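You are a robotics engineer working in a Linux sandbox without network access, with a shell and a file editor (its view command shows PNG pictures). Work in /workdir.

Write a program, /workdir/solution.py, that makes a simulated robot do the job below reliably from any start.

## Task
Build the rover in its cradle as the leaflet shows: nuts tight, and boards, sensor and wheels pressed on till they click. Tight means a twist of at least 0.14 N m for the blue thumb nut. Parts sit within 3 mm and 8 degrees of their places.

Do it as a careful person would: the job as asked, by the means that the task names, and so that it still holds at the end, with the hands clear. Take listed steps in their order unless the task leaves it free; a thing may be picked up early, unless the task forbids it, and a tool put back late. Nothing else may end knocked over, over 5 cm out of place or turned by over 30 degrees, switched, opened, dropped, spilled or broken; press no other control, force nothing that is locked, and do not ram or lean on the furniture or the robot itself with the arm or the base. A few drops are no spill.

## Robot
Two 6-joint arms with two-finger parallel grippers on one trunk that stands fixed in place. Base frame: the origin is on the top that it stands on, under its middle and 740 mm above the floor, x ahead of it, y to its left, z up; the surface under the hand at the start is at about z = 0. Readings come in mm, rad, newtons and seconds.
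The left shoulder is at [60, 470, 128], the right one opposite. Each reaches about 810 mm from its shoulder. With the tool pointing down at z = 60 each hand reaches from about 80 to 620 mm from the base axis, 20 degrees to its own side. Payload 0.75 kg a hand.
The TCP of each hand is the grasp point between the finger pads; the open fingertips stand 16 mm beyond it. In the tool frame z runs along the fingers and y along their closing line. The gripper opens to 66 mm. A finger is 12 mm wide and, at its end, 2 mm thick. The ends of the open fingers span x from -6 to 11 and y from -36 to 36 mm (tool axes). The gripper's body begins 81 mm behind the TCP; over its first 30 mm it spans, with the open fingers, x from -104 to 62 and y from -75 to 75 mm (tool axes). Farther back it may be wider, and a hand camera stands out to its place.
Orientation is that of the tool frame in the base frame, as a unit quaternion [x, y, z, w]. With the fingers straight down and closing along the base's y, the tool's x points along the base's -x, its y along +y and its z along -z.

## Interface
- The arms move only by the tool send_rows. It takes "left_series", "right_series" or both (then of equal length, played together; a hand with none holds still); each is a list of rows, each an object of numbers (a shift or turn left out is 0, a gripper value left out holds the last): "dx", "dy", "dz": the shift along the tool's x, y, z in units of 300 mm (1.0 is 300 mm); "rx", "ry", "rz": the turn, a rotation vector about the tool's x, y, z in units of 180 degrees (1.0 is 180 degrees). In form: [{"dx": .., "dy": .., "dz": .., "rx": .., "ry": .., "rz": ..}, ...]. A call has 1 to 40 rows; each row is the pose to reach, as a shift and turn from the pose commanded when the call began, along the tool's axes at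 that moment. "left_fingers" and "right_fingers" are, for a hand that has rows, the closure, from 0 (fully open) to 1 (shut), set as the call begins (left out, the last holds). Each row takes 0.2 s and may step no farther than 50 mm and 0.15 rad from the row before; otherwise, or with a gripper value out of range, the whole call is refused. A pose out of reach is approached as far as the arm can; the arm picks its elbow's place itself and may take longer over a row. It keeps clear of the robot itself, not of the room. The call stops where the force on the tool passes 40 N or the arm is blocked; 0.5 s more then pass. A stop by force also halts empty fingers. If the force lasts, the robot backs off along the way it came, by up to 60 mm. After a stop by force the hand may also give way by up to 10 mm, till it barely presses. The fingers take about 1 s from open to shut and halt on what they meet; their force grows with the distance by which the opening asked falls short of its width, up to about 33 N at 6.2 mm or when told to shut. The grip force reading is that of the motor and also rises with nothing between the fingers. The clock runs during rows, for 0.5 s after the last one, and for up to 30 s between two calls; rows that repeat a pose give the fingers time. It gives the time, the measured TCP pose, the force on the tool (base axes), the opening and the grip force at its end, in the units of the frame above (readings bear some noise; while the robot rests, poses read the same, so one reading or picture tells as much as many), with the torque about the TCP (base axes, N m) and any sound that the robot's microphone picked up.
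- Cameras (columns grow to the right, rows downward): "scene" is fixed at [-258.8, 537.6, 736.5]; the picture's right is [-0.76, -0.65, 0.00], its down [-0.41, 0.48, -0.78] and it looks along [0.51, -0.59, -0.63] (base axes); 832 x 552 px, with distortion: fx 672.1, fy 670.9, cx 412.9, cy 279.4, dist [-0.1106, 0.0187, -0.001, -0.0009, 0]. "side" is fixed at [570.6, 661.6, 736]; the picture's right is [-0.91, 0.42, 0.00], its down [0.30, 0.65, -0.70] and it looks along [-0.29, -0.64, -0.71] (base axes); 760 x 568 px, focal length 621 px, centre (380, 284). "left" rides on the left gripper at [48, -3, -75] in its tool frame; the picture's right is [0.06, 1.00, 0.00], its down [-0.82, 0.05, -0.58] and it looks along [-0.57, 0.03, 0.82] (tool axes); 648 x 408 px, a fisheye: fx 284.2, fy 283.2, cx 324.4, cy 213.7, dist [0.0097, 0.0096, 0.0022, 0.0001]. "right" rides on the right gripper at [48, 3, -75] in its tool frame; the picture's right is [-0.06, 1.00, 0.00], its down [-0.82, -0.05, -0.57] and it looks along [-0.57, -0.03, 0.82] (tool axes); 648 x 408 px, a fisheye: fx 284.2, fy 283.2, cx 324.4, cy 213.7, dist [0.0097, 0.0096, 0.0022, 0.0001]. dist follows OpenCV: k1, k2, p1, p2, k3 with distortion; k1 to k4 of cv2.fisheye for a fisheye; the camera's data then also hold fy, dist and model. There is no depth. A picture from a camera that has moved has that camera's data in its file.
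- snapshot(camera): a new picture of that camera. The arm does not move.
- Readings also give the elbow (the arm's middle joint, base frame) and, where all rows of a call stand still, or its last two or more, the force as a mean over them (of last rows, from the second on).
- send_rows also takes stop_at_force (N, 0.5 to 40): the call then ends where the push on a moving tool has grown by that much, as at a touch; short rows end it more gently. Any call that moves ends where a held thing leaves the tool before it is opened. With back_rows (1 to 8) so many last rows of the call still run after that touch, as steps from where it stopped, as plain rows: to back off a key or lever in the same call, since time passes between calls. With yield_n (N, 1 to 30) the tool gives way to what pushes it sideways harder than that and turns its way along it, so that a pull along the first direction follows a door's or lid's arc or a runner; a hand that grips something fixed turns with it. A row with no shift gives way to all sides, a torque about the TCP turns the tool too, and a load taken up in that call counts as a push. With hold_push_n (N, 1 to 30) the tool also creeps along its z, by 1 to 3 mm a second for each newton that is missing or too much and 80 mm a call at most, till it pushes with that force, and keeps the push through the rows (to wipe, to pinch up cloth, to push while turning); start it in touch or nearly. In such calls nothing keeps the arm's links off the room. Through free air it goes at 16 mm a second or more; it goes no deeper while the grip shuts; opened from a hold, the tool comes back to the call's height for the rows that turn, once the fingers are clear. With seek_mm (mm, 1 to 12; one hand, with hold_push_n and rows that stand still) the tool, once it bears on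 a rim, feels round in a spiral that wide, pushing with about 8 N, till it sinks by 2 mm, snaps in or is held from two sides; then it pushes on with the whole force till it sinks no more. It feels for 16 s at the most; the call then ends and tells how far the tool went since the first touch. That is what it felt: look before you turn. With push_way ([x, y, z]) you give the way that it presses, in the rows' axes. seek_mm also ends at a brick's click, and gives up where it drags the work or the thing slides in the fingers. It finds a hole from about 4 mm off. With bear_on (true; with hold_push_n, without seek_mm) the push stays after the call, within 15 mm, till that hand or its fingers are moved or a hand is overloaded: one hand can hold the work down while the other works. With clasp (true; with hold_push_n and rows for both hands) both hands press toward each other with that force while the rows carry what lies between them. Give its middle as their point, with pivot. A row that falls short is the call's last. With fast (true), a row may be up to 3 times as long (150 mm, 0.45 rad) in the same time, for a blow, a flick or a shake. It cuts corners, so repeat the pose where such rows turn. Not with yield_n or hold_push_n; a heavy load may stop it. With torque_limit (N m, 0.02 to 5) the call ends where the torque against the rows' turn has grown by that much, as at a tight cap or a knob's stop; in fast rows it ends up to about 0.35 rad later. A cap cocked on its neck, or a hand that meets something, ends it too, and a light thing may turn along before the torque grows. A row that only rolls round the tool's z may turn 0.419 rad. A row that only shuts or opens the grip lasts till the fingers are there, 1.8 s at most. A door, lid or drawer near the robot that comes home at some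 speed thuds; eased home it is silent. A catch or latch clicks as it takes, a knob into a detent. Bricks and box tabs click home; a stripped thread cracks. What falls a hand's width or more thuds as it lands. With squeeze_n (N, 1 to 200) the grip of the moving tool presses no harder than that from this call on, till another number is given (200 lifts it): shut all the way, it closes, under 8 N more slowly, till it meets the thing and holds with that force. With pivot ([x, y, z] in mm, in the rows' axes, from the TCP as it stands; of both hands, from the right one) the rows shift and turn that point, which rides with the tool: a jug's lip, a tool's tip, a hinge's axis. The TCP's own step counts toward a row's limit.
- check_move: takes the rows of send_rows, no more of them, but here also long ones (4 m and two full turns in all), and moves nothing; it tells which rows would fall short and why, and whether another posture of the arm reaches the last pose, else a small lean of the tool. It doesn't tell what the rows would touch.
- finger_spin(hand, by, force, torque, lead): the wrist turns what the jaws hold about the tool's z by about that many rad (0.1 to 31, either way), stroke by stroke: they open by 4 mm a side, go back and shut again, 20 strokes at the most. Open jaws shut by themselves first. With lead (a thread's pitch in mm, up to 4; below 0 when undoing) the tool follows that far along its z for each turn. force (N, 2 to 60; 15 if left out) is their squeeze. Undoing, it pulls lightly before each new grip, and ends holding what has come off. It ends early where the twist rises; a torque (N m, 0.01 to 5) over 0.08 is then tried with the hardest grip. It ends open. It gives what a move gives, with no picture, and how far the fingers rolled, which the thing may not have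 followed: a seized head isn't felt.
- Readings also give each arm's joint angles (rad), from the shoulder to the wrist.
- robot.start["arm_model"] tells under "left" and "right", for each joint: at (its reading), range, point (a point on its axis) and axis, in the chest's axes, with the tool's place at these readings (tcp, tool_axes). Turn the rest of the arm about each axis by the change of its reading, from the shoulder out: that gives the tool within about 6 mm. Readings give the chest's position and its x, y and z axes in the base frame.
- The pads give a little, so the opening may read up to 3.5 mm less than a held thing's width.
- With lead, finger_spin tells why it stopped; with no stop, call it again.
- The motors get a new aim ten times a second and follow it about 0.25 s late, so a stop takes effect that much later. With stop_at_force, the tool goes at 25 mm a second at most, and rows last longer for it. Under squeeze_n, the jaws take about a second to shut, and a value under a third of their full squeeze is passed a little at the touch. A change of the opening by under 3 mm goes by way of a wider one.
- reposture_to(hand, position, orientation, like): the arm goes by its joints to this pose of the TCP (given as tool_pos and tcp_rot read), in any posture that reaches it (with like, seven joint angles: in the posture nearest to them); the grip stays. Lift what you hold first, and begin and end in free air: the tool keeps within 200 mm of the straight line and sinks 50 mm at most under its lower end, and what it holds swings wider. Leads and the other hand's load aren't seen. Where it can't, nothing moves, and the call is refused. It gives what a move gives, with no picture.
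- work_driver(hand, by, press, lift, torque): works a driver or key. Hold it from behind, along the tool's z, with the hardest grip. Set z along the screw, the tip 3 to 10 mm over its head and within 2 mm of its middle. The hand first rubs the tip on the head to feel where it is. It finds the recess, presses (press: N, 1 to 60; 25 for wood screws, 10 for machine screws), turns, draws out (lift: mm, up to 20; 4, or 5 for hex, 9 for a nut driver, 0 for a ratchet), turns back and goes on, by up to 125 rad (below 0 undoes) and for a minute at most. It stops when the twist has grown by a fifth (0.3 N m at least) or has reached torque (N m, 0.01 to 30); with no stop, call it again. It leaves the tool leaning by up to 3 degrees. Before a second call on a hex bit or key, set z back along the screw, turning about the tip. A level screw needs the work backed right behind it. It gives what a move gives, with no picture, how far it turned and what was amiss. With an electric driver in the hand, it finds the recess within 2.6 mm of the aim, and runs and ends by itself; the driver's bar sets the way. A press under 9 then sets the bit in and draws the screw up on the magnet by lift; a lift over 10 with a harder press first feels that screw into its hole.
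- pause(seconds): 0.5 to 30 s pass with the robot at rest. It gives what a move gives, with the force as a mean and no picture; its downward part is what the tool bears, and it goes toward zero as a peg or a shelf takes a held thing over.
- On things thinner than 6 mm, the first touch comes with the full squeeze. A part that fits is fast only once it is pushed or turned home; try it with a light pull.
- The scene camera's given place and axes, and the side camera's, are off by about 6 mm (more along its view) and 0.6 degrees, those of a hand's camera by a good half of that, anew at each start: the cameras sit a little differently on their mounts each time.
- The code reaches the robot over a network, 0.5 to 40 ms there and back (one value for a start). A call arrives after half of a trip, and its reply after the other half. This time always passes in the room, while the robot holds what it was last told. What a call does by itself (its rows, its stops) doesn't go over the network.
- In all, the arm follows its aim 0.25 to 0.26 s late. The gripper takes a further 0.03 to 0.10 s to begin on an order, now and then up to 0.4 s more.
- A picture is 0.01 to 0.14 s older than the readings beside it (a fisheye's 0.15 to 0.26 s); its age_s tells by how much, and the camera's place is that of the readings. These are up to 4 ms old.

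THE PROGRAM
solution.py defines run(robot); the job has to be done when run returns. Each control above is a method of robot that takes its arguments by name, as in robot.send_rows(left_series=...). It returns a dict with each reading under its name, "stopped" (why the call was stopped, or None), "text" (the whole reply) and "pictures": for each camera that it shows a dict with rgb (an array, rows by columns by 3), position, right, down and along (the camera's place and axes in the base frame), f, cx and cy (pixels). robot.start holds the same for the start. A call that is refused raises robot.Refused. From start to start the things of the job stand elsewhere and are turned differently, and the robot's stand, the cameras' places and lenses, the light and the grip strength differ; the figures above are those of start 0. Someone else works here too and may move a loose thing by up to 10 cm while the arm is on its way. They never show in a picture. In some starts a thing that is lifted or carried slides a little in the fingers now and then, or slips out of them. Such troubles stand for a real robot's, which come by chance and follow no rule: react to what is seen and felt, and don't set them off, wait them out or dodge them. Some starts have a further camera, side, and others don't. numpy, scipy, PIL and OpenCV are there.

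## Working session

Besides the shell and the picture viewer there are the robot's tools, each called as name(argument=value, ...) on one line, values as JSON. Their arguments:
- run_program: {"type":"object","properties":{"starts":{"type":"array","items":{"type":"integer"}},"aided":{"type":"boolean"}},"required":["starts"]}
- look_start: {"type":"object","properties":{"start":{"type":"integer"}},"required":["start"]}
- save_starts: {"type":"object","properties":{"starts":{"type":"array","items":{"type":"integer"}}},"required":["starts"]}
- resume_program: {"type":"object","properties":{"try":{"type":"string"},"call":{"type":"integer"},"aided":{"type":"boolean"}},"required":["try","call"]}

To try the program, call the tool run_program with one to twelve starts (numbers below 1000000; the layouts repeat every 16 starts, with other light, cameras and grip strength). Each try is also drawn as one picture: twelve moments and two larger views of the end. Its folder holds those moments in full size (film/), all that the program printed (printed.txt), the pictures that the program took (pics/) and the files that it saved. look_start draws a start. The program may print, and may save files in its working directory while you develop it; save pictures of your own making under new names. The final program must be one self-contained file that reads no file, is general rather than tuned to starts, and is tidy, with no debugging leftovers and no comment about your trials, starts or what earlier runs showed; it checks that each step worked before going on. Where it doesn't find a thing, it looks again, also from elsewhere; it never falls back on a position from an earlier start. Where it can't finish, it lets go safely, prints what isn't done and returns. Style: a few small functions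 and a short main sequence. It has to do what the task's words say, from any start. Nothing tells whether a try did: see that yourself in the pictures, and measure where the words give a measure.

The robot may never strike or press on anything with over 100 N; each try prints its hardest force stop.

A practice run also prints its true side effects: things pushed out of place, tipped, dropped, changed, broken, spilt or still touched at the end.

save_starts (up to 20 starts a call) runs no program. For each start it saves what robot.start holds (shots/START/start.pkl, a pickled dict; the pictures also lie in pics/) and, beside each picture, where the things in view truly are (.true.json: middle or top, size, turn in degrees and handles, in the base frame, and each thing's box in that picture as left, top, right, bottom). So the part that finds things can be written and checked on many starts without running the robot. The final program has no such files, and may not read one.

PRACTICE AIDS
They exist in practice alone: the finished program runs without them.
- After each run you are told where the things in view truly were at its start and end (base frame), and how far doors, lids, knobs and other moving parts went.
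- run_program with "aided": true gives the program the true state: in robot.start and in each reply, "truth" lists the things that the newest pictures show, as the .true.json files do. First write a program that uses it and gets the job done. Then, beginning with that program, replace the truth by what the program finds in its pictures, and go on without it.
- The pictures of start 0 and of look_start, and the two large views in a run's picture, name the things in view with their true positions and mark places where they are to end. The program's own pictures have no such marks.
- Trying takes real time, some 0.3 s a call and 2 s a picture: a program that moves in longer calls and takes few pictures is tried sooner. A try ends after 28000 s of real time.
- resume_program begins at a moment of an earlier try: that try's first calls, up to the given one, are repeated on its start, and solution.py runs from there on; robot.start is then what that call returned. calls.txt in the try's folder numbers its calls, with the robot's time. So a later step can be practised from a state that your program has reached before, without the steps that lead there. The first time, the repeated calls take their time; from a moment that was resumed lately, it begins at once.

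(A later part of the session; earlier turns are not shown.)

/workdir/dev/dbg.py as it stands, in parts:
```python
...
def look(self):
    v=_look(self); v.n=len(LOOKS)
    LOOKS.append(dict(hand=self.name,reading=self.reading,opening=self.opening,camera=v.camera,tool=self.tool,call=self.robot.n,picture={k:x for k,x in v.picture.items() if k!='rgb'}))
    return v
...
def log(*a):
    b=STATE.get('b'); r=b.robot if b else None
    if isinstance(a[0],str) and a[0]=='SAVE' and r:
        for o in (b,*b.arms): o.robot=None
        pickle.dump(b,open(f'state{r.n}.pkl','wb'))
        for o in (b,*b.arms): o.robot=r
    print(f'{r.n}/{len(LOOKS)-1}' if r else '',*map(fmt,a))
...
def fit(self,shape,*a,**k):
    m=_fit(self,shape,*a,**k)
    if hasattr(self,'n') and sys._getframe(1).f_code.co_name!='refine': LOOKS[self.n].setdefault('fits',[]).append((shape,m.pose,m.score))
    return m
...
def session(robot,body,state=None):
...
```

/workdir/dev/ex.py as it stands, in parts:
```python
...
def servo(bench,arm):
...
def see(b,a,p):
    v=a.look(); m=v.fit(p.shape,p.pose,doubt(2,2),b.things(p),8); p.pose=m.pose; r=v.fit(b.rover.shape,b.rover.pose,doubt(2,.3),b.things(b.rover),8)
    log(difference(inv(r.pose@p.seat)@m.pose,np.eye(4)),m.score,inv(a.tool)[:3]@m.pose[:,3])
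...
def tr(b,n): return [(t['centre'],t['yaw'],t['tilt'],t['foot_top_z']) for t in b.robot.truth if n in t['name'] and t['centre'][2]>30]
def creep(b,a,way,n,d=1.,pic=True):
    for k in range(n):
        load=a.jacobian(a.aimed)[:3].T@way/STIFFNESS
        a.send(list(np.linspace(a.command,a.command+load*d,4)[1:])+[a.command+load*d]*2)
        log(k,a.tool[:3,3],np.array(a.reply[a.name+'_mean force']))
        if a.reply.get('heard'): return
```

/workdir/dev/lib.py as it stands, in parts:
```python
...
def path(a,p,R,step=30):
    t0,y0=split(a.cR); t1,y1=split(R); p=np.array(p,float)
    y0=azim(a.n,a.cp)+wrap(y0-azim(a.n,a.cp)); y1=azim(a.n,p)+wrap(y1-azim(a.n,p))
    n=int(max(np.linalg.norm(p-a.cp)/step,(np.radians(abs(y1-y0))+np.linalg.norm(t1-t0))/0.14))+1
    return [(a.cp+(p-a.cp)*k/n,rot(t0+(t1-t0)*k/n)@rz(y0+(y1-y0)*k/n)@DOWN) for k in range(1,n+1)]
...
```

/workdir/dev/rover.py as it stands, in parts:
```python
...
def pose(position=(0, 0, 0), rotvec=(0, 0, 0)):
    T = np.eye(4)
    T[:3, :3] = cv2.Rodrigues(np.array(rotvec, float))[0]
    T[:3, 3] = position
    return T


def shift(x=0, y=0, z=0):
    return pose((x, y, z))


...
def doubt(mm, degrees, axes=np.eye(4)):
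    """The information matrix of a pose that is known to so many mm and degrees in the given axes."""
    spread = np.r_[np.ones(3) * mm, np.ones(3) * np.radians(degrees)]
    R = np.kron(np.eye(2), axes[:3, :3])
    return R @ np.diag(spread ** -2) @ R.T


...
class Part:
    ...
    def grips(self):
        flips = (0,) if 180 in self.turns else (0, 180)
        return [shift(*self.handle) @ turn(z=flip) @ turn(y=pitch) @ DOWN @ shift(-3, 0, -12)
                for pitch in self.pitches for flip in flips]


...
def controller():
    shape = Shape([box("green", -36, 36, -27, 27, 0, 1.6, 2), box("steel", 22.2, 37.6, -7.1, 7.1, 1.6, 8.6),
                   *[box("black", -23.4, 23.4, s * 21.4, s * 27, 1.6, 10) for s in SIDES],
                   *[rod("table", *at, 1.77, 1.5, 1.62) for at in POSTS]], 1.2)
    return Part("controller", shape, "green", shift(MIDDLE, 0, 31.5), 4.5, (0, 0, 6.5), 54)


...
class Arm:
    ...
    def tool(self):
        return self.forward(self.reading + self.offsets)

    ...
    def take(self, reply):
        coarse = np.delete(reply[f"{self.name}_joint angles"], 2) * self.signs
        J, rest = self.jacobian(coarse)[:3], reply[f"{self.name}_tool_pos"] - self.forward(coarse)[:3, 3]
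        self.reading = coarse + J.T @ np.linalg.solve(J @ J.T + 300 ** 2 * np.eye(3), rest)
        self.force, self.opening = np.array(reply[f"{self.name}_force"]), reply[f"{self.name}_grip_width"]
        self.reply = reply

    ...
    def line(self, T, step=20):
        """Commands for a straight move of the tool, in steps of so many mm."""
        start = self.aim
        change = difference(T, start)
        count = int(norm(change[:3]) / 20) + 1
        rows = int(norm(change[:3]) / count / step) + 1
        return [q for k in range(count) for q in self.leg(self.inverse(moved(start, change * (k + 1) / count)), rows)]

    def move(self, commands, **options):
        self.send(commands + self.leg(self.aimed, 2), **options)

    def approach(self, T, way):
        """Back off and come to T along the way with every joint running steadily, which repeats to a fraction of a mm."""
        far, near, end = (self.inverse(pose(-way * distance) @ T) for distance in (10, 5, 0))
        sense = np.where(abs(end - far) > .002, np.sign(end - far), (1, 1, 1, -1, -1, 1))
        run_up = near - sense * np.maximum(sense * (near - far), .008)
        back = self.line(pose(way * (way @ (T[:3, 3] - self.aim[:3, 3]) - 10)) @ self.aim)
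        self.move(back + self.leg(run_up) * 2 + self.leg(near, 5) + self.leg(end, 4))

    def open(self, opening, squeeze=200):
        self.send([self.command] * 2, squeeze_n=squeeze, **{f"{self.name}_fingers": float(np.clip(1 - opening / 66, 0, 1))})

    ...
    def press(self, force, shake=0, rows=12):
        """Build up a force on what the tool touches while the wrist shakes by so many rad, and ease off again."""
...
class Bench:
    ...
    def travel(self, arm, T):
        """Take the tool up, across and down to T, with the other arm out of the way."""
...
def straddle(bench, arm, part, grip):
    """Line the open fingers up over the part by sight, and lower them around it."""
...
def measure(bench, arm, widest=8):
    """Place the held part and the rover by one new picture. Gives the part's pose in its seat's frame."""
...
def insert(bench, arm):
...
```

resume_program(try="029_start3", call=620, aided=true)

```text
start 3: the program ran to its end; ended at 1349 s after 40 calls; force stops 0; side effects: rv shield is still touched; picture: runs/032_start3/film.png
truly, at the start (base frame, mm): gear motor middle [236.0, 207.0, 11.0], turned -150.0 degrees; spacer sleeve middle [113.0, -226.0, 11.0], turned -28.0 degrees; gear motor middle [86.0, -98.0, 11.0], turned 31.0 degrees; spacer sleeve middle [302.0, -129.0, 11.0], turned -116.0 degrees; battery pack middle [397.0, 116.0, 9.0], turned -107.0 degrees; rover deck middle [400.0, 319.0, 19.0], turned -81.0 degrees; rover wheel middle [340.0, 185.0, 27.0], turned 0.0 degrees; blue thumb nut middle [26.0, -352.0, 7.0], turned 151.0 degrees; rover wheel middle [340.0, -205.0, 27.0], turned 0.0 degrees; blue thumb nut middle [184.0, -248.0, 7.0], turned -61.0 degrees; rover controller board middle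 [180.0, -145.0, 5.0], turned -158.0 degrees; motor shield middle [280.0, -371.0, 10.0], turned -132.0 degrees; distance sensor middle [379.0, -301.0, 14.0], turned 35.0 degrees; rover chassis middle [289.0, -10.0, 45.0], turned -90.0 degrees; rover leaflet middle [602.0, 6.0, 133.0], turned -91.0 degrees
truly, at the end (base frame, mm): gear motor middle [328.0, 39.0, 45.0], turned 179.0 degrees; gear motor middle [327.0, -60.0, 45.0], turned 8.0 degrees; battery pack middle [299.0, -11.0, 43.0], turned -90.0 degrees; rover deck middle [299.0, -11.0, 63.0], turned -91.0 degrees; rover wheel middle [340.0, 185.0, 27.0], turned 0.0 degrees; blue thumb nut middle [358.0, -11.0, 68.0], turned -173.0 degrees; rover wheel middle [340.0, -205.0, 27.0], turned 0.0 degrees; blue thumb nut middle [242.0, -10.0, 68.0], turned 145.0 degrees; rover controller board middle [299.0, -11.0, 76.0], turned -91.0 degrees; motor shield middle [298.0, -11.0, 85.0], turned -91.0 degrees; distance sensor middle [216.0, -10.0, 49.0], turned -91.0 degrees; rover chassis middle [288.0, -10.0, 45.0], turned -90.0 degrees; rover leaflet middle [602.0, 6.0, 133.0], turned -91.0 degrees
```

```bash
cd /workdir; cat runs/032_start3/log.txt | grep -v pick | cut -c1-220
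```

```text
622/0 miss [-2.0 -0.4 21.5 -0.6 0.3 0.8] 0.98 0.89 [-0.2 -0.2 0.4 0.5 0.2 0.2] [-4.2 -7.8 -0.8]
624/1 miss [1.5 0.1 9.1 0.0 0.1 -0.2] 0.97 0.85 [-0.2 -0.2 0.3 0.5 0.4 0.2] [3.3 5.3 2.2]
626/2 miss [-0.9 -1.3 8.5 -0.3 0.1 -0.2] 0.97 0.85 [-0.3 -0.2 0.4 0.5 0.3 0.2] [-1.9 -3.7 -0.2]
628/3 miss [0.9 0.1 7.3 0.2 -0.1 0.4] 0.97 0.85 [-0.3 -0.2 0.4 0.5 0.3 0.2] [3.7 5.7 1.8]
630/4 miss [-0.3 -1.2 9.9 -0.1 -0.0 -0.1] 0.97 0.87 [-0.3 -0.2 0.4 0.4 0.3 0.2] [1.3 1.3 0.2]
632/5 miss [0.2 1.9 6.6 0.2 0.1 -0.0] 0.96 0.89 [-0.3 -0.2 0.4 0.4 0.3 0.2] [4.7 6.0 1.1]
634/6 miss [-0.3 0.5 9.9 0.0 -0.0 -0.0] 0.98 0.87 [-0.2 -0.2 0.4 0.4 0.2 0.2] [0.4 -0.4 0.2]
636/7 miss [-0.2 -0.7 3.8 -0.4 0.0 -0.0] 0.95 0.84 [-0.3 -0.2 0.4 0.4 0.3 0.2] [-1.2 -2.3 0.2]
640/8 [-0.6 -0.4 1.5 -0.0 0.4 -0.1] 0.90 [2.8 0.9 43.6]
640/8 [([299.0, -11.0, 81.0], -91.0, 0, [71.0, 91.0])]
641/8 0 [303.9 -13.2 117.6] [0.8 0.9 -0.6]
642/8 1 [303.8 -13.6 117.6] [0.2 -0.1 0.1]
643/8 2 [303.5 -13.5 117.5] [-0.1 -1.1 1.3]
644/8 3 [302.5 -14.2 114.9] [-2.3 -4.6 0.5]
645/8 4 [302.3 -15.1 111.1] [-1.8 -3.2 1.1]
646/8 5 [302.2 -15.6 108.3] [-0.9 -2.5 1.8]
647/8 6 [302.1 -15.2 107.5] [0.5 -0.2 4.2]
  ! 648 send_rows {'heard': 'snap'}
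648/8 7 [302.3 -15.1 107.1] [1.8 2.7 8.1]
649/9 [-0.4 -0.2 0.3 -0.2 0.5 -0.2] 0.95 [0.9 3.8 35.4]
  ! 650 send_rows {'heard': 'pop'}
650/9 0 [302.2 -15.2 106.9] [2.3 2.7 10.0]
656/10 miss [-0.5 -0.7 1.8 -0.2 0.3 -0.4] 0.99 0.82 [-1.4 -0.1 2.4 0.1 0.4 0.5] [-1.0 -2.0 -3.2]
656/10 [([299.0, -11.0, 82.0], -91.0, 0, [72.0, 92.0])] [([299.0, -11.0, 73.0], -91.0, 0, [67.0, 78.0])] [([288.0, -10.0, 45.0], -90.0, 0, [17.0, 72.0])]
658/11 miss [-0.5 0.3 4.1 0.0 -0.0 -0.4] 0.98 0.86 [-1.4 -0.1 2.4 0.1 0.4 0.5] [6.1 9.7 0.6]
658/11 [([299.0, -10.0, 84.0], -91.0, 0, [74.0, 94.0])] [([300.0, -10.0, 75.0], -91.0, 0, [70.0, 80.0])] [([288.0, -10.0, 45.0], -90.0, 0, [17.0, 72.0])]
660/12 miss [-0.9 -1.0 5.4 -0.3 0.3 -0.4] 0.98 0.85 [-1.4 -0.1 2.4 0.1 0.4 0.5] [-0.2 2.3 -3.1]
660/12 [([298.0, -11.0, 85.0], -91.0, 0, [75.0, 95.0])] [([299.0, -11.0, 76.0], -91.0, 0, [71.0, 81.0])] [([288.0, -10.0, 45.0], -90.0, 0, [17.0, 72.0])]
real 53 cpu 5
```

```bash
cd /workdir; cat > solution.py <<'E'
import sys; sys.path.insert(0,'/workdir/dev')
from ex import *
def body(b):
    a=b.arms[1]; c=controller(); c.pose=b.rover.pose@c.seat; g=[g for g in c.grips() if g[2,2]<-.999 and g[0,0]<0][0]
    b.travel(a,c.pose@g@shift(z=-20)); a.open(66); r=a.look().fit(b.rover.shape,b.rover.pose,doubt(3,1),(),16); a.move(a.line(r.pose@c.seat@g,3)); a.open(0)
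    for dz in (2,2,2,2,-4,-4):
        a.move(a.line(shift(z=dz)@a.aim,1)); a.look(); log(a.force,tr(b,'controller'),tr(b,'chassis'))
    a.open(66); a.move(a.line(shift(z=30)@a.aim,5))
    a=b.arms[0]; p=a.part; way=servo(b,a); T=a.aim
    a.open(64); a.move(a.line(shift(z=15)@a.aim,4)); a.open(43.5); see(b,a,p); log(tr(b,'shield'))
    creep(b,a,way,20,2); a.move(a.line(shift(z=17)@T,4))
    for k in range(3): a.robot.pause(seconds=2); see(b,a,p)
    a.open(66); a.move(a.line(shift(z=-4)@T,4)); a.open(0)
    for k in range(3):
        a.move(a.line(shift(z=2)@a.aim,1)); measure(b,a); log(tr(b,'shield'),tr(b,'controller'),tr(b,'chassis'))
def run(robot): session(robot,body,('029_start3',620))
E
```

```text
(no output)
```

resume_program(try="029_start3", call=620, aided=true)

```text
start 3: the program ran to its end; ended at 1372 s after 56 calls; force stops 0; side effects: rv shield is still touched; picture: runs/033_start3/film.png
truly, at the start (base frame, mm): gear motor middle [236.0, 207.0, 11.0], turned -150.0 degrees; spacer sleeve middle [113.0, -226.0, 11.0], turned -28.0 degrees; gear motor middle [86.0, -98.0, 11.0], turned 31.0 degrees; spacer sleeve middle [302.0, -129.0, 11.0], turned -116.0 degrees; battery pack middle [397.0, 116.0, 9.0], turned -107.0 degrees; rover deck middle [400.0, 319.0, 19.0], turned -81.0 degrees; rover wheel middle [340.0, 185.0, 27.0], turned 0.0 degrees; blue thumb nut middle [26.0, -352.0, 7.0], turned 151.0 degrees; rover wheel middle [340.0, -205.0, 27.0], turned 0.0 degrees; blue thumb nut middle [184.0, -248.0, 7.0], turned -61.0 degrees; rover controller board middle [180.0, -145.0, 5.0], turned -158.0 degrees; motor shield middle [280.0, -371.0, 10.0], turned -132.0 degrees; distance sensor middle [379.0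, -301.0, 14.0], turned 35.0 degrees; rover chassis middle [289.0, -10.0, 45.0], turned -90.0 degrees; rover leaflet middle [602.0, 6.0, 133.0], turned -91.0 degrees
truly, at the end (base frame, mm): gear motor middle [327.0, 40.0, 45.0], turned 180.0 degrees; gear motor middle [327.0, -59.0, 45.0], turned 8.0 degrees; rover deck middle [299.0, -10.0, 63.0], turned -90.0 degrees; rover wheel middle [340.0, 185.0, 27.0], turned 0.0 degrees; blue thumb nut middle [358.0, -10.0, 68.0], turned -172.0 degrees; rover wheel middle [340.0, -205.0, 27.0], turned 0.0 degrees; blue thumb nut middle [242.0, -10.0, 68.0], turned 145.0 degrees; rover controller board middle [299.0, -10.0, 78.0], turned -90.0 degrees; motor shield middle [298.0, -10.0, 87.0], turned -90.0 degrees; distance sensor middle [216.0, -10.0, 49.0], turned -90.0 degrees; rover chassis middle [288.0, -10.0, 45.0], turned -90.0 degrees; rover leaflet middle [602.0, 6.0, 133.0], turned -91.0 degrees
```

```bash
cd /workdir; cat runs/033_start3/log.txt | grep -v pick | cut -c1-220
```

```text
628/1 [-0.7 2.5 -4.0] [([300.0, -10.0, 72.0], -90.0, 0, [67.0, 77.0])] [([288.0, -10.0, 46.0], -90.0, 0, [18.0, 73.0])]
630/2 [-3.9 8.8 -4.9] [([299.0, -10.0, 74.0], -90.0, 0, [69.0, 79.0])] [([288.0, -9.0, 48.0], -90.0, 0, [20.0, 76.0])]
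632/3 [-1.8 3.8 -3.7] [([299.0, -9.0, 75.0], -90.0, 0, [70.0, 81.0])] [([287.0, -9.0, 49.0], -90.0, 0, [21.0, 77.0])]
634/4 [-2.7 3.8 -4.0] [([299.0, -9.0, 76.0], -90.0, 1, [70.0, 81.0])] [([287.0, -8.0, 50.0], -90.0, 1, [21.0, 78.0])]
636/5 [1.8 -4.5 -1.4] [([300.0, -10.0, 71.0], -90.0, 0, [66.0, 77.0])] [([288.0, -10.0, 45.0], -90.0, 0, [18.0, 73.0])]
638/6 [3.8 -8.1 4.9] [([300.0, -10.0, 71.0], -90.0, 0, [66.0, 76.0])] [([288.0, -10.0, 45.0], -90.0, 0, [17.0, 72.0])]
643/7 miss [-0.7 0.4 22.6 -0.2 0.2 0.4] 0.99 0.93 [-0.2 -0.2 0.4 0.4 0.3 0.2] [0.8 2.2 2.0]
645/8 miss [0.9 -0.4 11.5 -0.1 0.1 0.0] 0.97 0.85 [-0.3 -0.1 0.4 0.4 0.3 0.2] [2.9 4.5 2.1]
647/9 miss [0.0 -0.4 7.5 0.1 -0.1 0.0] 0.98 0.84 [-0.3 -0.1 0.4 0.4 0.2 0.2] [3.8 6.1 1.5]
649/10 miss [-0.5 -0.6 2.2 -0.5 0.1 -0.1] 0.97 0.81 [-0.3 -0.1 0.4 0.4 0.2 0.2] [0.6 0.2 0.4]
653/11 [-0.5 0.1 1.4 -0.0 0.4 -0.2] 0.86 [4.0 -0.8 42.0]
653/11 [([299.0, -10.0, 81.0], -90.0, 0, [71.0, 91.0])]
654/11 0 [303.4 -12.7 115.3] [-2.5 -5.5 -3.1]
655/11 1 [304.0 -11.4 115.3] [1.1 1.1 0.2]
656/11 2 [303.7 -11.7 114.4] [2.7 4.1 2.2]
657/11 3 [303.9 -12.7 113.4] [-1.2 -3.2 0.9]
658/11 4 [302.6 -15.1 108.0] [-5.0 -8.7 -1.0]
659/11 5 [303.2 -13.5 107.9] [0.6 0.4 3.4]
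  ! 660 send_rows {'heard': 'snap'}
660/11 6 [303.2 -13.9 107.0] [-1.9 -3.9 4.3]
663/12 [-0.4 -0.2 0.3 0.0 0.5 -0.2] 0.89 [2.7 -0.4 43.1]
665/13 [-0.4 -0.2 0.3 -0.0 0.4 -0.2] 0.88 [2.8 -0.6 43.9]
667/14 [-0.4 -0.2 0.2 -0.0 0.4 -0.2] 0.88 [2.8 -0.8 44.6]
  ! 671 send_rows {'heard': 'pop'}
672/15 miss [-0.3 0.0 2.9 -0.0 0.0 -0.3] 0.98 0.86 [-0.4 -0.0 -0.7 -0.1 0.5 0.2] [2.5 2.6 -0.6]
672/15 [([299.0, -10.0, 83.0], -90.0, 0, [73.0, 93.0])] [([300.0, -10.0, 74.0], -90.0, 0, [68.0, 79.0])] [([288.0, -10.0, 45.0], -90.0, 0, [17.0, 72.0])]
674/16 miss [0.1 1.3 4.7 0.3 -0.2 -0.2] 0.98 0.73 [-0.4 -0.0 -0.7 -0.0 0.5 0.2] [8.0 11.8 -0.3]
674/16 [([300.0, -9.0, 84.0], -90.0, 0, [74.0, 95.0])] [([300.0, -8.0, 75.0], -90.0, 0, [70.0, 81.0])] [([288.0, -10.0, 45.0], -90.0, 0, [17.0, 72.0])]
676/17 miss [-1.1 -0.3 6.9 0.0 0.3 -0.3] 0.98 0.79 [-0.4 -0.0 -0.7 -0.1 0.4 0.2] [0.1 -1.7 -2.8]
676/17 [([298.0, -10.0, 87.0], -90.0, 0, [77.0, 97.0])] [([299.0, -10.0, 78.0], -90.0, 0, [73.0, 83.0])] [([288.0, -10.0, 45.0], -90.0, 0, [17.0, 72.0])]
real 76 cpu 4
```

```bash
cd /workdir; cat > solution.py <<'E'
import sys; sys.path.insert(0,'/workdir/dev')
from ex import *
def body(b):
    a=b.arms[0]; p=a.part; way=servo(b,a); T=a.aim
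    a.open(64); a.move(a.line(shift(z=15)@a.aim,4)); a.open(43.5); see(b,a,p); log(tr(b,'shield'))
    creep(b,a,way,20,2); a.move(a.line(shift(z=15)@T,4))
    for f in (2,4,6,8,10,13,16,20,25):
        o=a.robot.send_rows(right_series=[{'dx':0}]*15,hold_push_n=f); a.take(o); log(f,a.tool[:3,3],a.force,np.array(o['right_torque'])*100); see(b,a,p)
        if o.get('heard'): break
    print(o['text'][-300:])
def run(robot): session(robot,body,('029_start3',620))
E
```

```text
(no output)
```

resume_program(try="029_start3", call=620, aided=true)

```text
start 3: the program ran to its end; ended at 1354 s after 38 calls; force stops 0; side effects: rv shield is still touched; picture: runs/034_start3/film.png
truly, at the start (base frame, mm): gear motor middle [236.0, 207.0, 11.0], turned -150.0 degrees; spacer sleeve middle [113.0, -226.0, 11.0], turned -28.0 degrees; gear motor middle [86.0, -98.0, 11.0], turned 31.0 degrees; spacer sleeve middle [302.0, -129.0, 11.0], turned -116.0 degrees; battery pack middle [397.0, 116.0, 9.0], turned -107.0 degrees; rover deck middle [400.0, 319.0, 19.0], turned -81.0 degrees; rover wheel middle [340.0, 185.0, 27.0], turned 0.0 degrees; blue thumb nut middle [26.0, -352.0, 7.0], turned 151.0 degrees; rover wheel middle [340.0, -205.0, 27.0], turned 0.0 degrees; blue thumb nut middle [184.0, -248.0, 7.0], turned -61.0 degrees; rover controller board middle [180.0, -145.0, 5.0], turned -158.0 degrees; motor shield middle [280.0, -371.0, 10.0], turned -132.0 degrees; distance sensor middle [379.0, -301.0, 14.0], turned 35.0 degrees; rover chassis middle [289.0, -10.0, 45.0], turned -90.0 degrees; rover leaflet middle [602.0, 6.0, 133.0], turned -91.0 degrees
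truly, at the end (base frame, mm): gear motor middle [328.0, 39.0, 45.0], turned -148.0 degrees; gear motor middle [327.0, -60.0, 45.0], turned 40.0 degrees; battery pack middle [300.0, -10.0, 43.0], turned -90.0 degrees; rover deck middle [299.0, -10.0, 63.0], turned -91.0 degrees; rover wheel middle [340.0, 185.0, 27.0], turned 0.0 degrees; blue thumb nut middle [358.0, -10.0, 68.0], turned -173.0 degrees; rover wheel middle [340.0, -205.0, 27.0], turned 0.0 degrees; blue thumb nut middle [242.0, -10.0, 68.0], turned 145.0 degrees; rover controller board middle [300.0, -10.0, 71.0], turned -91.0 degrees; motor shield middle [300.0, -10.0, 80.0], turned -91.0 degrees; distance sensor middle [216.0, -9.0, 49.0], turned -91.0 degrees; rover chassis middle [288.0, -10.0, 45.0], turned -90.0 degrees; rover leaflet middle [602.0, 6.0, 133.0], turned -91.0 degrees
```

```bash
cd /workdir; cat runs/034_start3/log.txt | grep -v miss | cut -c1-220
```

```text
638/7 [-0.5 0.1 1.4 -0.0 0.4 -0.2] 0.89 [4.2 -0.0 43.5]
638/7 [([299.0, -10.0, 81.0], -91.0, 0, [71.0, 91.0])]
639/7 0 [305.4 -12.5 116.6] [2.0 2.8 -0.6]
640/7 1 [305.3 -12.4 116.6] [2.3 2.8 1.4]
641/7 2 [304.9 -12.6 116.5] [2.1 3.6 2.0]
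642/7 3 [303.9 -13.1 114.7] [-0.2 -1.4 1.4]
643/7 4 [303.6 -14.3 111.3] [-1.4 -3.0 1.1]
644/7 5 [303.6 -14.4 108.2] [-0.2 -1.2 1.7]
  ! 645 send_rows {'heard': 'snap'}
645/7 6 [303.7 -14.7 107.2] [-2.2 -5.5 3.1]
647/7 2 [305.5 -10.1 107.0] [5.0 8.3 5.0] [-24.0 17.0 9.0]
648/8 [-0.3 -0.2 0.3 0.1 0.5 -0.2] 0.97 [4.6 -2.6 35.4]
649/8 4 [305.4 -10.1 107.3] [4.2 7.6 9.0] [-31.0 14.0 5.0]
650/9 [-0.3 -0.2 0.3 0.1 0.4 -0.1] 0.95 [4.6 -2.7 35.5]
651/9 6 [305.4 -10.1 107.0] [3.9 5.6 8.4] [-32.0 16.0 3.0]
652/10 [-0.3 -0.2 0.3 0.1 0.5 -0.1] 0.95 [4.7 -2.8 35.5]
653/10 8 [305.5 -10.0 107.2] [2.6 4.7 12.7] [-45.0 21.0 1.0]
654/11 [-0.3 -0.2 0.2 0.1 0.4 -0.1] 0.96 [4.7 -3.1 35.6]
655/11 10 [305.6 -9.7 107.3] [1.6 2.8 12.8] [-46.0 22.0 4.0]
656/12 [-0.3 -0.2 0.3 0.1 0.4 -0.1] 0.96 [4.8 -3.1 35.7]
  ! 657 send_rows {'heard': 'pop'}
657/12 13 [305.8 -9.2 107.4] [0.2 0.6 15.2] [-52.0 23.0 1.0]
658/13 [-0.2 0.1 0.1 0.2 0.4 -0.2] 0.98 [4.8 -3.4 35.9]
pper_force: 1.6
right_joint angles: [1.072, 0.585, 0.0, 1.115, 0.031, 1.412, 1.059]
right_elbow: [163.1, -280.9, 344.9]
right joints allow a turn about the tool's z of: [1.92, -4.014]
chest position: [0.2, -0.1, 128.1]
chest axes: [[1.0, 0.0, 0.0001], [0.0, 1.0, 0.0], [-0.0001, 0.0, 1.0]]
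heard: pop
real 65 cpu 4
```

```bash
cd /workdir; cat > solution.py <<'E'
import sys; sys.path.insert(0,'/workdir/dev')
from ex import *
def body(b):
    a=b.arms[0]; p=a.part; way=servo(b,a); g=inv(a.hold)
    def poke(n,more=0):
        a.open(66); a.move(a.line(shift(z=22)@a.aim,4)); a.open(0); see(b,a,p); log(tr(b,'shield'),tr(b,'controller'))
        a.approach(p.pose@shift(1,0,10+16.4+3)@DOWN,way); see(b,a,p)
        creep(b,a,way,n,2)
        if more: creep(b,a,way,more,2); print(a.reply['right_torque'])
        see(b,a,p); a.move(a.line(shift(z=15)@a.aim,4)); see(b,a,p); log(tr(b,'shield'),tr(b,'controller'))
    poke(20,10)
    a.open(66); straddle(b,a,p,g); a.open(0)
    for k in range(2):
        a.move(a.line(shift(z=2)@a.aim,1)); measure(b,a); log(tr(b,'shield'),tr(b,'controller'),tr(b,'chassis'))
    a.move(a.line(shift(z=-4)@a.aim,1)); a.press(5*way,.012)
    poke(12)
    a.open(66); straddle(b,a,p,g); a.open(0); a.move(a.line(shift(z=4)@a.aim,1))
    if measure(b,a)[2]>2:
        a.move(a.line(shift(z=40)@a.aim,3)); servo(b,a); poke(12)
def run(robot): session(robot,body,('029_start3',620))
E
```

```text
(no output)
```

resume_program(try="029_start3", call=620, aided=true)

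```text
start 3: the program ran to its end; ended at 1497 s after 130 calls; force stops 0; side effects: none; picture: runs/035_start3/film.png
truly, at the start (base frame, mm): gear motor middle [236.0, 207.0, 11.0], turned -150.0 degrees; spacer sleeve middle [113.0, -226.0, 11.0], turned -28.0 degrees; gear motor middle [86.0, -98.0, 11.0], turned 31.0 degrees; spacer sleeve middle [302.0, -129.0, 11.0], turned -116.0 degrees; battery pack middle [397.0, 116.0, 9.0], turned -107.0 degrees; rover deck middle [400.0, 319.0, 19.0], turned -81.0 degrees; rover wheel middle [340.0, 185.0, 27.0], turned 0.0 degrees; blue thumb nut middle [26.0, -352.0, 7.0], turned 151.0 degrees; rover wheel middle [340.0, -205.0, 27.0], turned 0.0 degrees; blue thumb nut middle [184.0, -248.0, 7.0], turned -61.0 degrees; rover controller board middle [180.0, -145.0, 5.0], turned -158.0 degrees; motor shield middle [280.0, -371.0, 10.0], turned -132.0 degrees; distance sensor middle [379.0, -301.0, 14.0], turned 35.0 degrees; rover chassis middle [289.0, -10.0, 45.0], turned -90.0 degrees; rover leaflet middle [602.0, 6.0, 133.0], turned -91.0 degrees
truly, at the end (base frame, mm): gear motor middle [328.0, 39.0, 45.0], turned 175.0 degrees; gear motor middle [327.0, -60.0, 45.0], turned 4.0 degrees; battery pack middle [299.0, -11.0, 43.0], turned -90.0 degrees; rover deck middle [299.0, -11.0, 63.0], turned -91.0 degrees; rover wheel middle [340.0, 185.0, 27.0], turned 0.0 degrees; blue thumb nut middle [358.0, -11.0, 68.0], turned -173.0 degrees; rover wheel middle [340.0, -205.0, 27.0], turned 0.0 degrees; blue thumb nut middle [242.0, -10.0, 68.0], turned 145.0 degrees; rover controller board middle [300.0, -11.0, 71.0], turned -91.0 degrees; motor shield middle [299.0, -11.0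, 80.0], turned -91.0 degrees; distance sensor middle [216.0, -10.0, 49.0], turned -91.0 degrees; rover chassis middle [288.0, -10.0, 45.0], turned -90.0 degrees; rover leaflet middle [602.0, 6.0, 133.0], turned -91.0 degrees
```

```bash
cd /workdir; cat runs/035_start3/log.txt | grep -v 'pick' | cut -c1-170
```

```text
622/0 miss [-2.0 -0.4 21.5 -0.6 0.3 0.8] 0.98 0.89 [-0.2 -0.2 0.4 0.5 0.2 0.2] [-4.2 -7.8 -0.8]
624/1 miss [0.0 -2.4 10.1 -0.3 0.2 -0.2] 0.97 0.86 [-0.2 -0.2 0.4 0.5 0.3 0.2] [1.7 2.7 2.3]
626/2 miss [1.0 1.0 8.9 0.1 -0.2 -0.1] 0.97 0.86 [-0.2 -0.2 0.4 0.4 0.2 0.2] [-2.3 -5.5 0.0]
628/3 miss [-0.6 -0.5 7.1 0.0 -0.0 0.1] 0.96 0.86 [-0.2 -0.2 0.4 0.4 0.1 0.2] [2.1 3.0 1.7]
630/4 miss [-0.1 1.0 6.2 -0.0 -0.1 0.1] 0.94 0.88 [-0.2 -0.2 0.4 0.4 0.1 0.1] [1.2 2.2 1.0]
632/5 miss [-0.4 -1.1 9.7 -0.0 0.2 -0.2] 0.96 0.87 [-0.2 -0.2 0.4 0.4 0.2 0.2] [1.6 3.9 1.0]
634/6 miss [1.1 0.5 8.1 0.1 -0.1 0.2] 0.97 0.86 [-0.2 -0.2 0.4 0.4 0.2 0.2] [-0.1 -1.8 0.1]
636/7 miss [0.2 1.6 8.1 0.2 0.1 -0.1] 0.98 0.88 [-0.3 -0.2 0.4 0.4 0.3 0.2] [2.3 4.3 2.1]
638/8 miss [0.1 -0.5 8.3 -0.1 -0.1 -0.2] 0.98 0.87 [-0.3 -0.1 0.4 0.4 0.3 0.2] [3.9 6.1 1.2]
640/9 miss [-0.5 -0.7 3.3 -0.5 0.1 -0.2] 0.96 0.85 [-0.2 -0.1 0.4 0.4 0.3 0.2] [-3.9 -8.0 -1.2]
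644/10 [-0.9 -0.4 1.3 0.2 1.4 0.0] 0.84 [4.4 0.2 50.8]
644/10 [([299.0, -11.0, 81.0], -91.0, 0, [71.0, 91.0])] [([300.0, -11.0, 71.0], -91.0, 0, [66.0, 76.0])]
646/11 [-0.8 -0.5 0.9 -0.2 2.4 -0.3] 0.94 [1.8 -0.3 30.1]
647/11 0 [302.9 -13.2 99.0] [2.5 3.7 1.9]
648/11 1 [302.7 -14.0 98.6] [0.6 0.3 2.3]
  ! 649 send_rows {'heard': 'snap'}
649/11 2 [302.7 -13.9 96.5] [-2.8 -6.0 2.1]
650/11 0 [302.7 -13.8 96.3] [1.4 1.7 7.8]
651/11 1 [302.7 -13.8 96.3] [1.8 1.5 10.2]
652/11 2 [302.7 -13.8 96.3] [-1.5 -3.5 10.4]
653/11 3 [302.6 -14.0 96.4] [-1.0 -2.5 13.9]
654/11 4 [302.7 -13.9 96.4] [-0.7 -2.5 15.8]
655/11 5 [302.7 -13.9 96.3] [-1.6 -4.3 17.9]
656/11 6 [302.8 -13.8 96.3] [3.9 5.4 23.7]
657/11 7 [302.7 -13.9 96.3] [3.3 4.6 26.7]
658/11 8 [302.7 -13.9 96.2] [1.7 2.1 27.4]
659/11 9 [302.7 -13.9 96.2] [2.0 2.3 30.3]
[-0.08, -0.07, 0.08]
660/12 [-0.6 -0.2 -0.3 0.2 2.3 -0.2] 0.91 [1.1 1.8 25.3]
662/13 [-0.8 -0.2 -0.2 0.1 2.6 -0.2] 0.89 [0.9 1.2 45.5]
662/13 [([299.0, -11.0, 80.0], -91.0, 0, [70.0, 90.0])] [([300.0, -11.0, 71.0], -91.0, 0, [66.0, 76.0])]
  ! 672 send_rows {'heard': 'pop'}
673/17 miss [-0.5 0.3 3.9 0.2 -0.1 -0.1] 0.98 0.87 [0.6 -0.2 1.2 0.7 0.3 0.1] [1.9 2.6 -1.6]
673/17 [([299.0, -10.0, 84.0], -91.0, 0, [74.0, 94.0])] [([300.0, -10.0, 74.0], -91.0, 0, [69.0, 79.0])] [([288.0, -10.0, 45.0], -90.0, 0, [17.0, 72.0])]
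675/18 miss [-0.5 0.3 4.7 0.1 -0.1 -0.1] 0.98 0.84 [0.6 -0.2 1.2 0.7 0.3 0.2] [2.9 4.7 -1.4]
675/18 [([299.0, -10.0, 84.0], -91.0, 0, [74.0, 95.0])] [([300.0, -10.0, 75.0], -91.0, 0, [70.0, 80.0])] [([288.0, -10.0, 45.0], -90.0, 0, [17.0, 72.0])]
682/19 [-0.9 0.3 0.1 0.9 1.3 -0.2] 0.88 [4.0 0.4 48.5]
682/19 [([299.0, -10.0, 80.0], -91.0, 0, [70.0, 90.0])] [([300.0, -10.0, 71.0], -91.0, 0, [66.0, 76.0])]
684/20 [-0.8 0.1 -0.2 0.5 1.9 -0.3] 0.95 [0.6 1.4 29.5]
685/20 0 [302.2 -13.8 97.1] [-3.1 -5.6 -0.6]
686/20 1 [302.2 -13.2 96.5] [2.2 3.0 3.8]
687/20 2 [302.2 -13.3 96.4] [1.8 1.9 6.3]
688/20 3 [302.1 -13.6 96.5] [-0.4 -1.2 7.7]
689/20 4 [302.2 -13.6 96.5] [1.7 2.3 11.4]
690/20 5 [302.1 -13.5 96.4] [-0.6 -2.1 12.4]
691/20 6 [302.1 -13.5 96.4] [-0.1 -1.0 15.4]
692/20 7 [302.2 -13.4 96.4] [-0.4 -2.3 17.3]
693/20 8 [302.1 -13.5 96.3] [-2.0 -4.8 18.0]
694/20 9 [302.1 -13.5 96.3] [2.9 4.1 24.5]
695/20 10 [302.2 -13.5 96.2] [3.5 5.4 27.7]
696/20 11 [302.1 -13.7 96.1] [2.5 3.5 29.8]
697/21 [-1.2 -0.2 -0.4 0.3 2.2 -0.4] 0.92 [0.9 1.4 25.3]
699/22 [-1.5 -0.7 -0.3 0.0 2.4 -0.5] 0.95 [0.9 0.4 44.4]
699/22 [([299.0, -11.0, 80.0], -91.0, 0, [70.0, 90.0])] [([299.0, -11.0, 71.0], -91.0, 0, [66.0, 76.0])]
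708/25 miss [-1.1 -1.1 4.5 -0.2 0.2 -0.3] 0.97 0.80 [-0.1 -0.2 0.3 0.5 0.2 0.2] [-0.5 -1.2 -3.4]
711/26 miss [-0.7 0.7 20.2 -0.0 -0.2 0.2] 0.95 0.74 [-0.1 -0.2 0.3 0.5 0.2 0.2] [1.6 3.2 2.1]
713/27 miss [-0.9 -2.4 9.6 -0.3 0.0 -0.3] 0.94 0.80 [-0.2 -0.2 0.4 0.5 0.2 0.2] [-4.0 -7.3 -1.5]
715/28 miss [2.1 2.3 8.0 0.4 -0.2 0.3] 0.96 0.74 [-0.1 -0.2 0.3 0.4 0.3 0.2] [4.0 5.7 1.5]
717/29 miss [-0.9 -0.7 8.3 0.0 0.1 -0.1] 0.95 0.79 [-0.1 -0.2 0.3 0.4 0.3 0.2] [2.0 3.2 0.5]
719/30 miss [0.6 0.6 8.4 0.2 -0.3 -0.0] 0.96 0.75 [-0.2 -0.1 0.4 0.4 0.2 0.2] [1.8 2.8 0.9]
721/31 miss [0.1 -1.4 8.2 -0.3 0.1 0.0] 0.94 0.73 [-0.2 -0.2 0.4 0.5 0.3 0.2] [1.0 0.8 1.6]
723/32 miss [-0.9 0.5 7.7 0.1 0.0 0.1] 0.96 0.81 [-0.2 -0.2 0.4 0.4 0.3 0.2] [0.8 2.7 1.2]
725/33 miss [0.5 1.1 8.5 0.1 0.1 0.1] 0.96 0.75 [-0.2 -0.2 0.4 0.4 0.3 0.2] [1.9 3.2 1.2]
727/34 miss [-0.2 -0.1 7.9 0.0 0.0 -0.3] 0.95 0.76 [-0.2 -0.2 0.4 0.4 0.4 0.2] [-1.9 -3.6 -0.7]
729/35 miss [-0.4 -0.7 2.9 -0.5 0.2 -0.3] 0.99 0.86 [-0.2 -0.1 0.4 0.4 0.3 0.2] [-3.8 -7.8 -1.8]
733/36 [-0.8 -0.6 1.3 -0.1 1.2 -0.4] 0.90 [4.6 -1.1 50.1]
733/36 [([299.0, -11.0, 81.0], -91.0, 0, [71.0, 91.0])] [([300.0, -11.0, 72.0], -91.0, 0, [67.0, 77.0])]
735/37 [-0.9 -0.7 0.8 -0.2 2.6 -0.6] 0.95 [1.1 1.5 29.7]
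736/37 0 [303.0 -14.1 99.8] [2.1 3.2 1.9]
737/37 1 [301.7 -14.5 97.9] [-2.0 -3.5 1.2]
738/37 2 [301.8 -14.5 96.5] [-2.0 -4.3 2.4]
739/37 3 [301.8 -14.7 96.5] [-2.4 -4.9 4.8]
740/37 4 [301.8 -14.8 96.4] [-1.7 -4.3 7.6]
741/37 5 [301.8 -14.7 96.4] [-2.3 -5.0 10.1]
742/37 6 [301.7 -14.9 96.4] [2.9 4.3 17.6]
743/37 7 [301.8 -14.7 96.4] [0.8 1.0 17.6]
744/37 8 [301.7 -14.8 96.3] [-2.2 -5.4 16.9]
745/37 9 [301.8 -14.8 96.3] [-1.4 -3.7 20.5]
746/37 10 [301.8 -14.8 96.2] [0.8 0.4 24.8]
747/37 11 [301.7 -14.8 96.2] [1.6 1.8 27.5]
748/38 [-0.9 -0.7 -0.4 -0.1 2.3 -0.7] 0.93 [0.3 2.3 25.3]
750/39 [-1.2 -0.5 0.1 0.6 1.8 -0.2] 0.87 [1.6 -0.5 46.1]
750/39 [([299.0, -11.0, 80.0], -91.0, 0, [70.0, 90.0])] [([300.0, -11.0, 71.0], -91.0, 0, [66.0, 76.0])]
real 192 cpu 13
```

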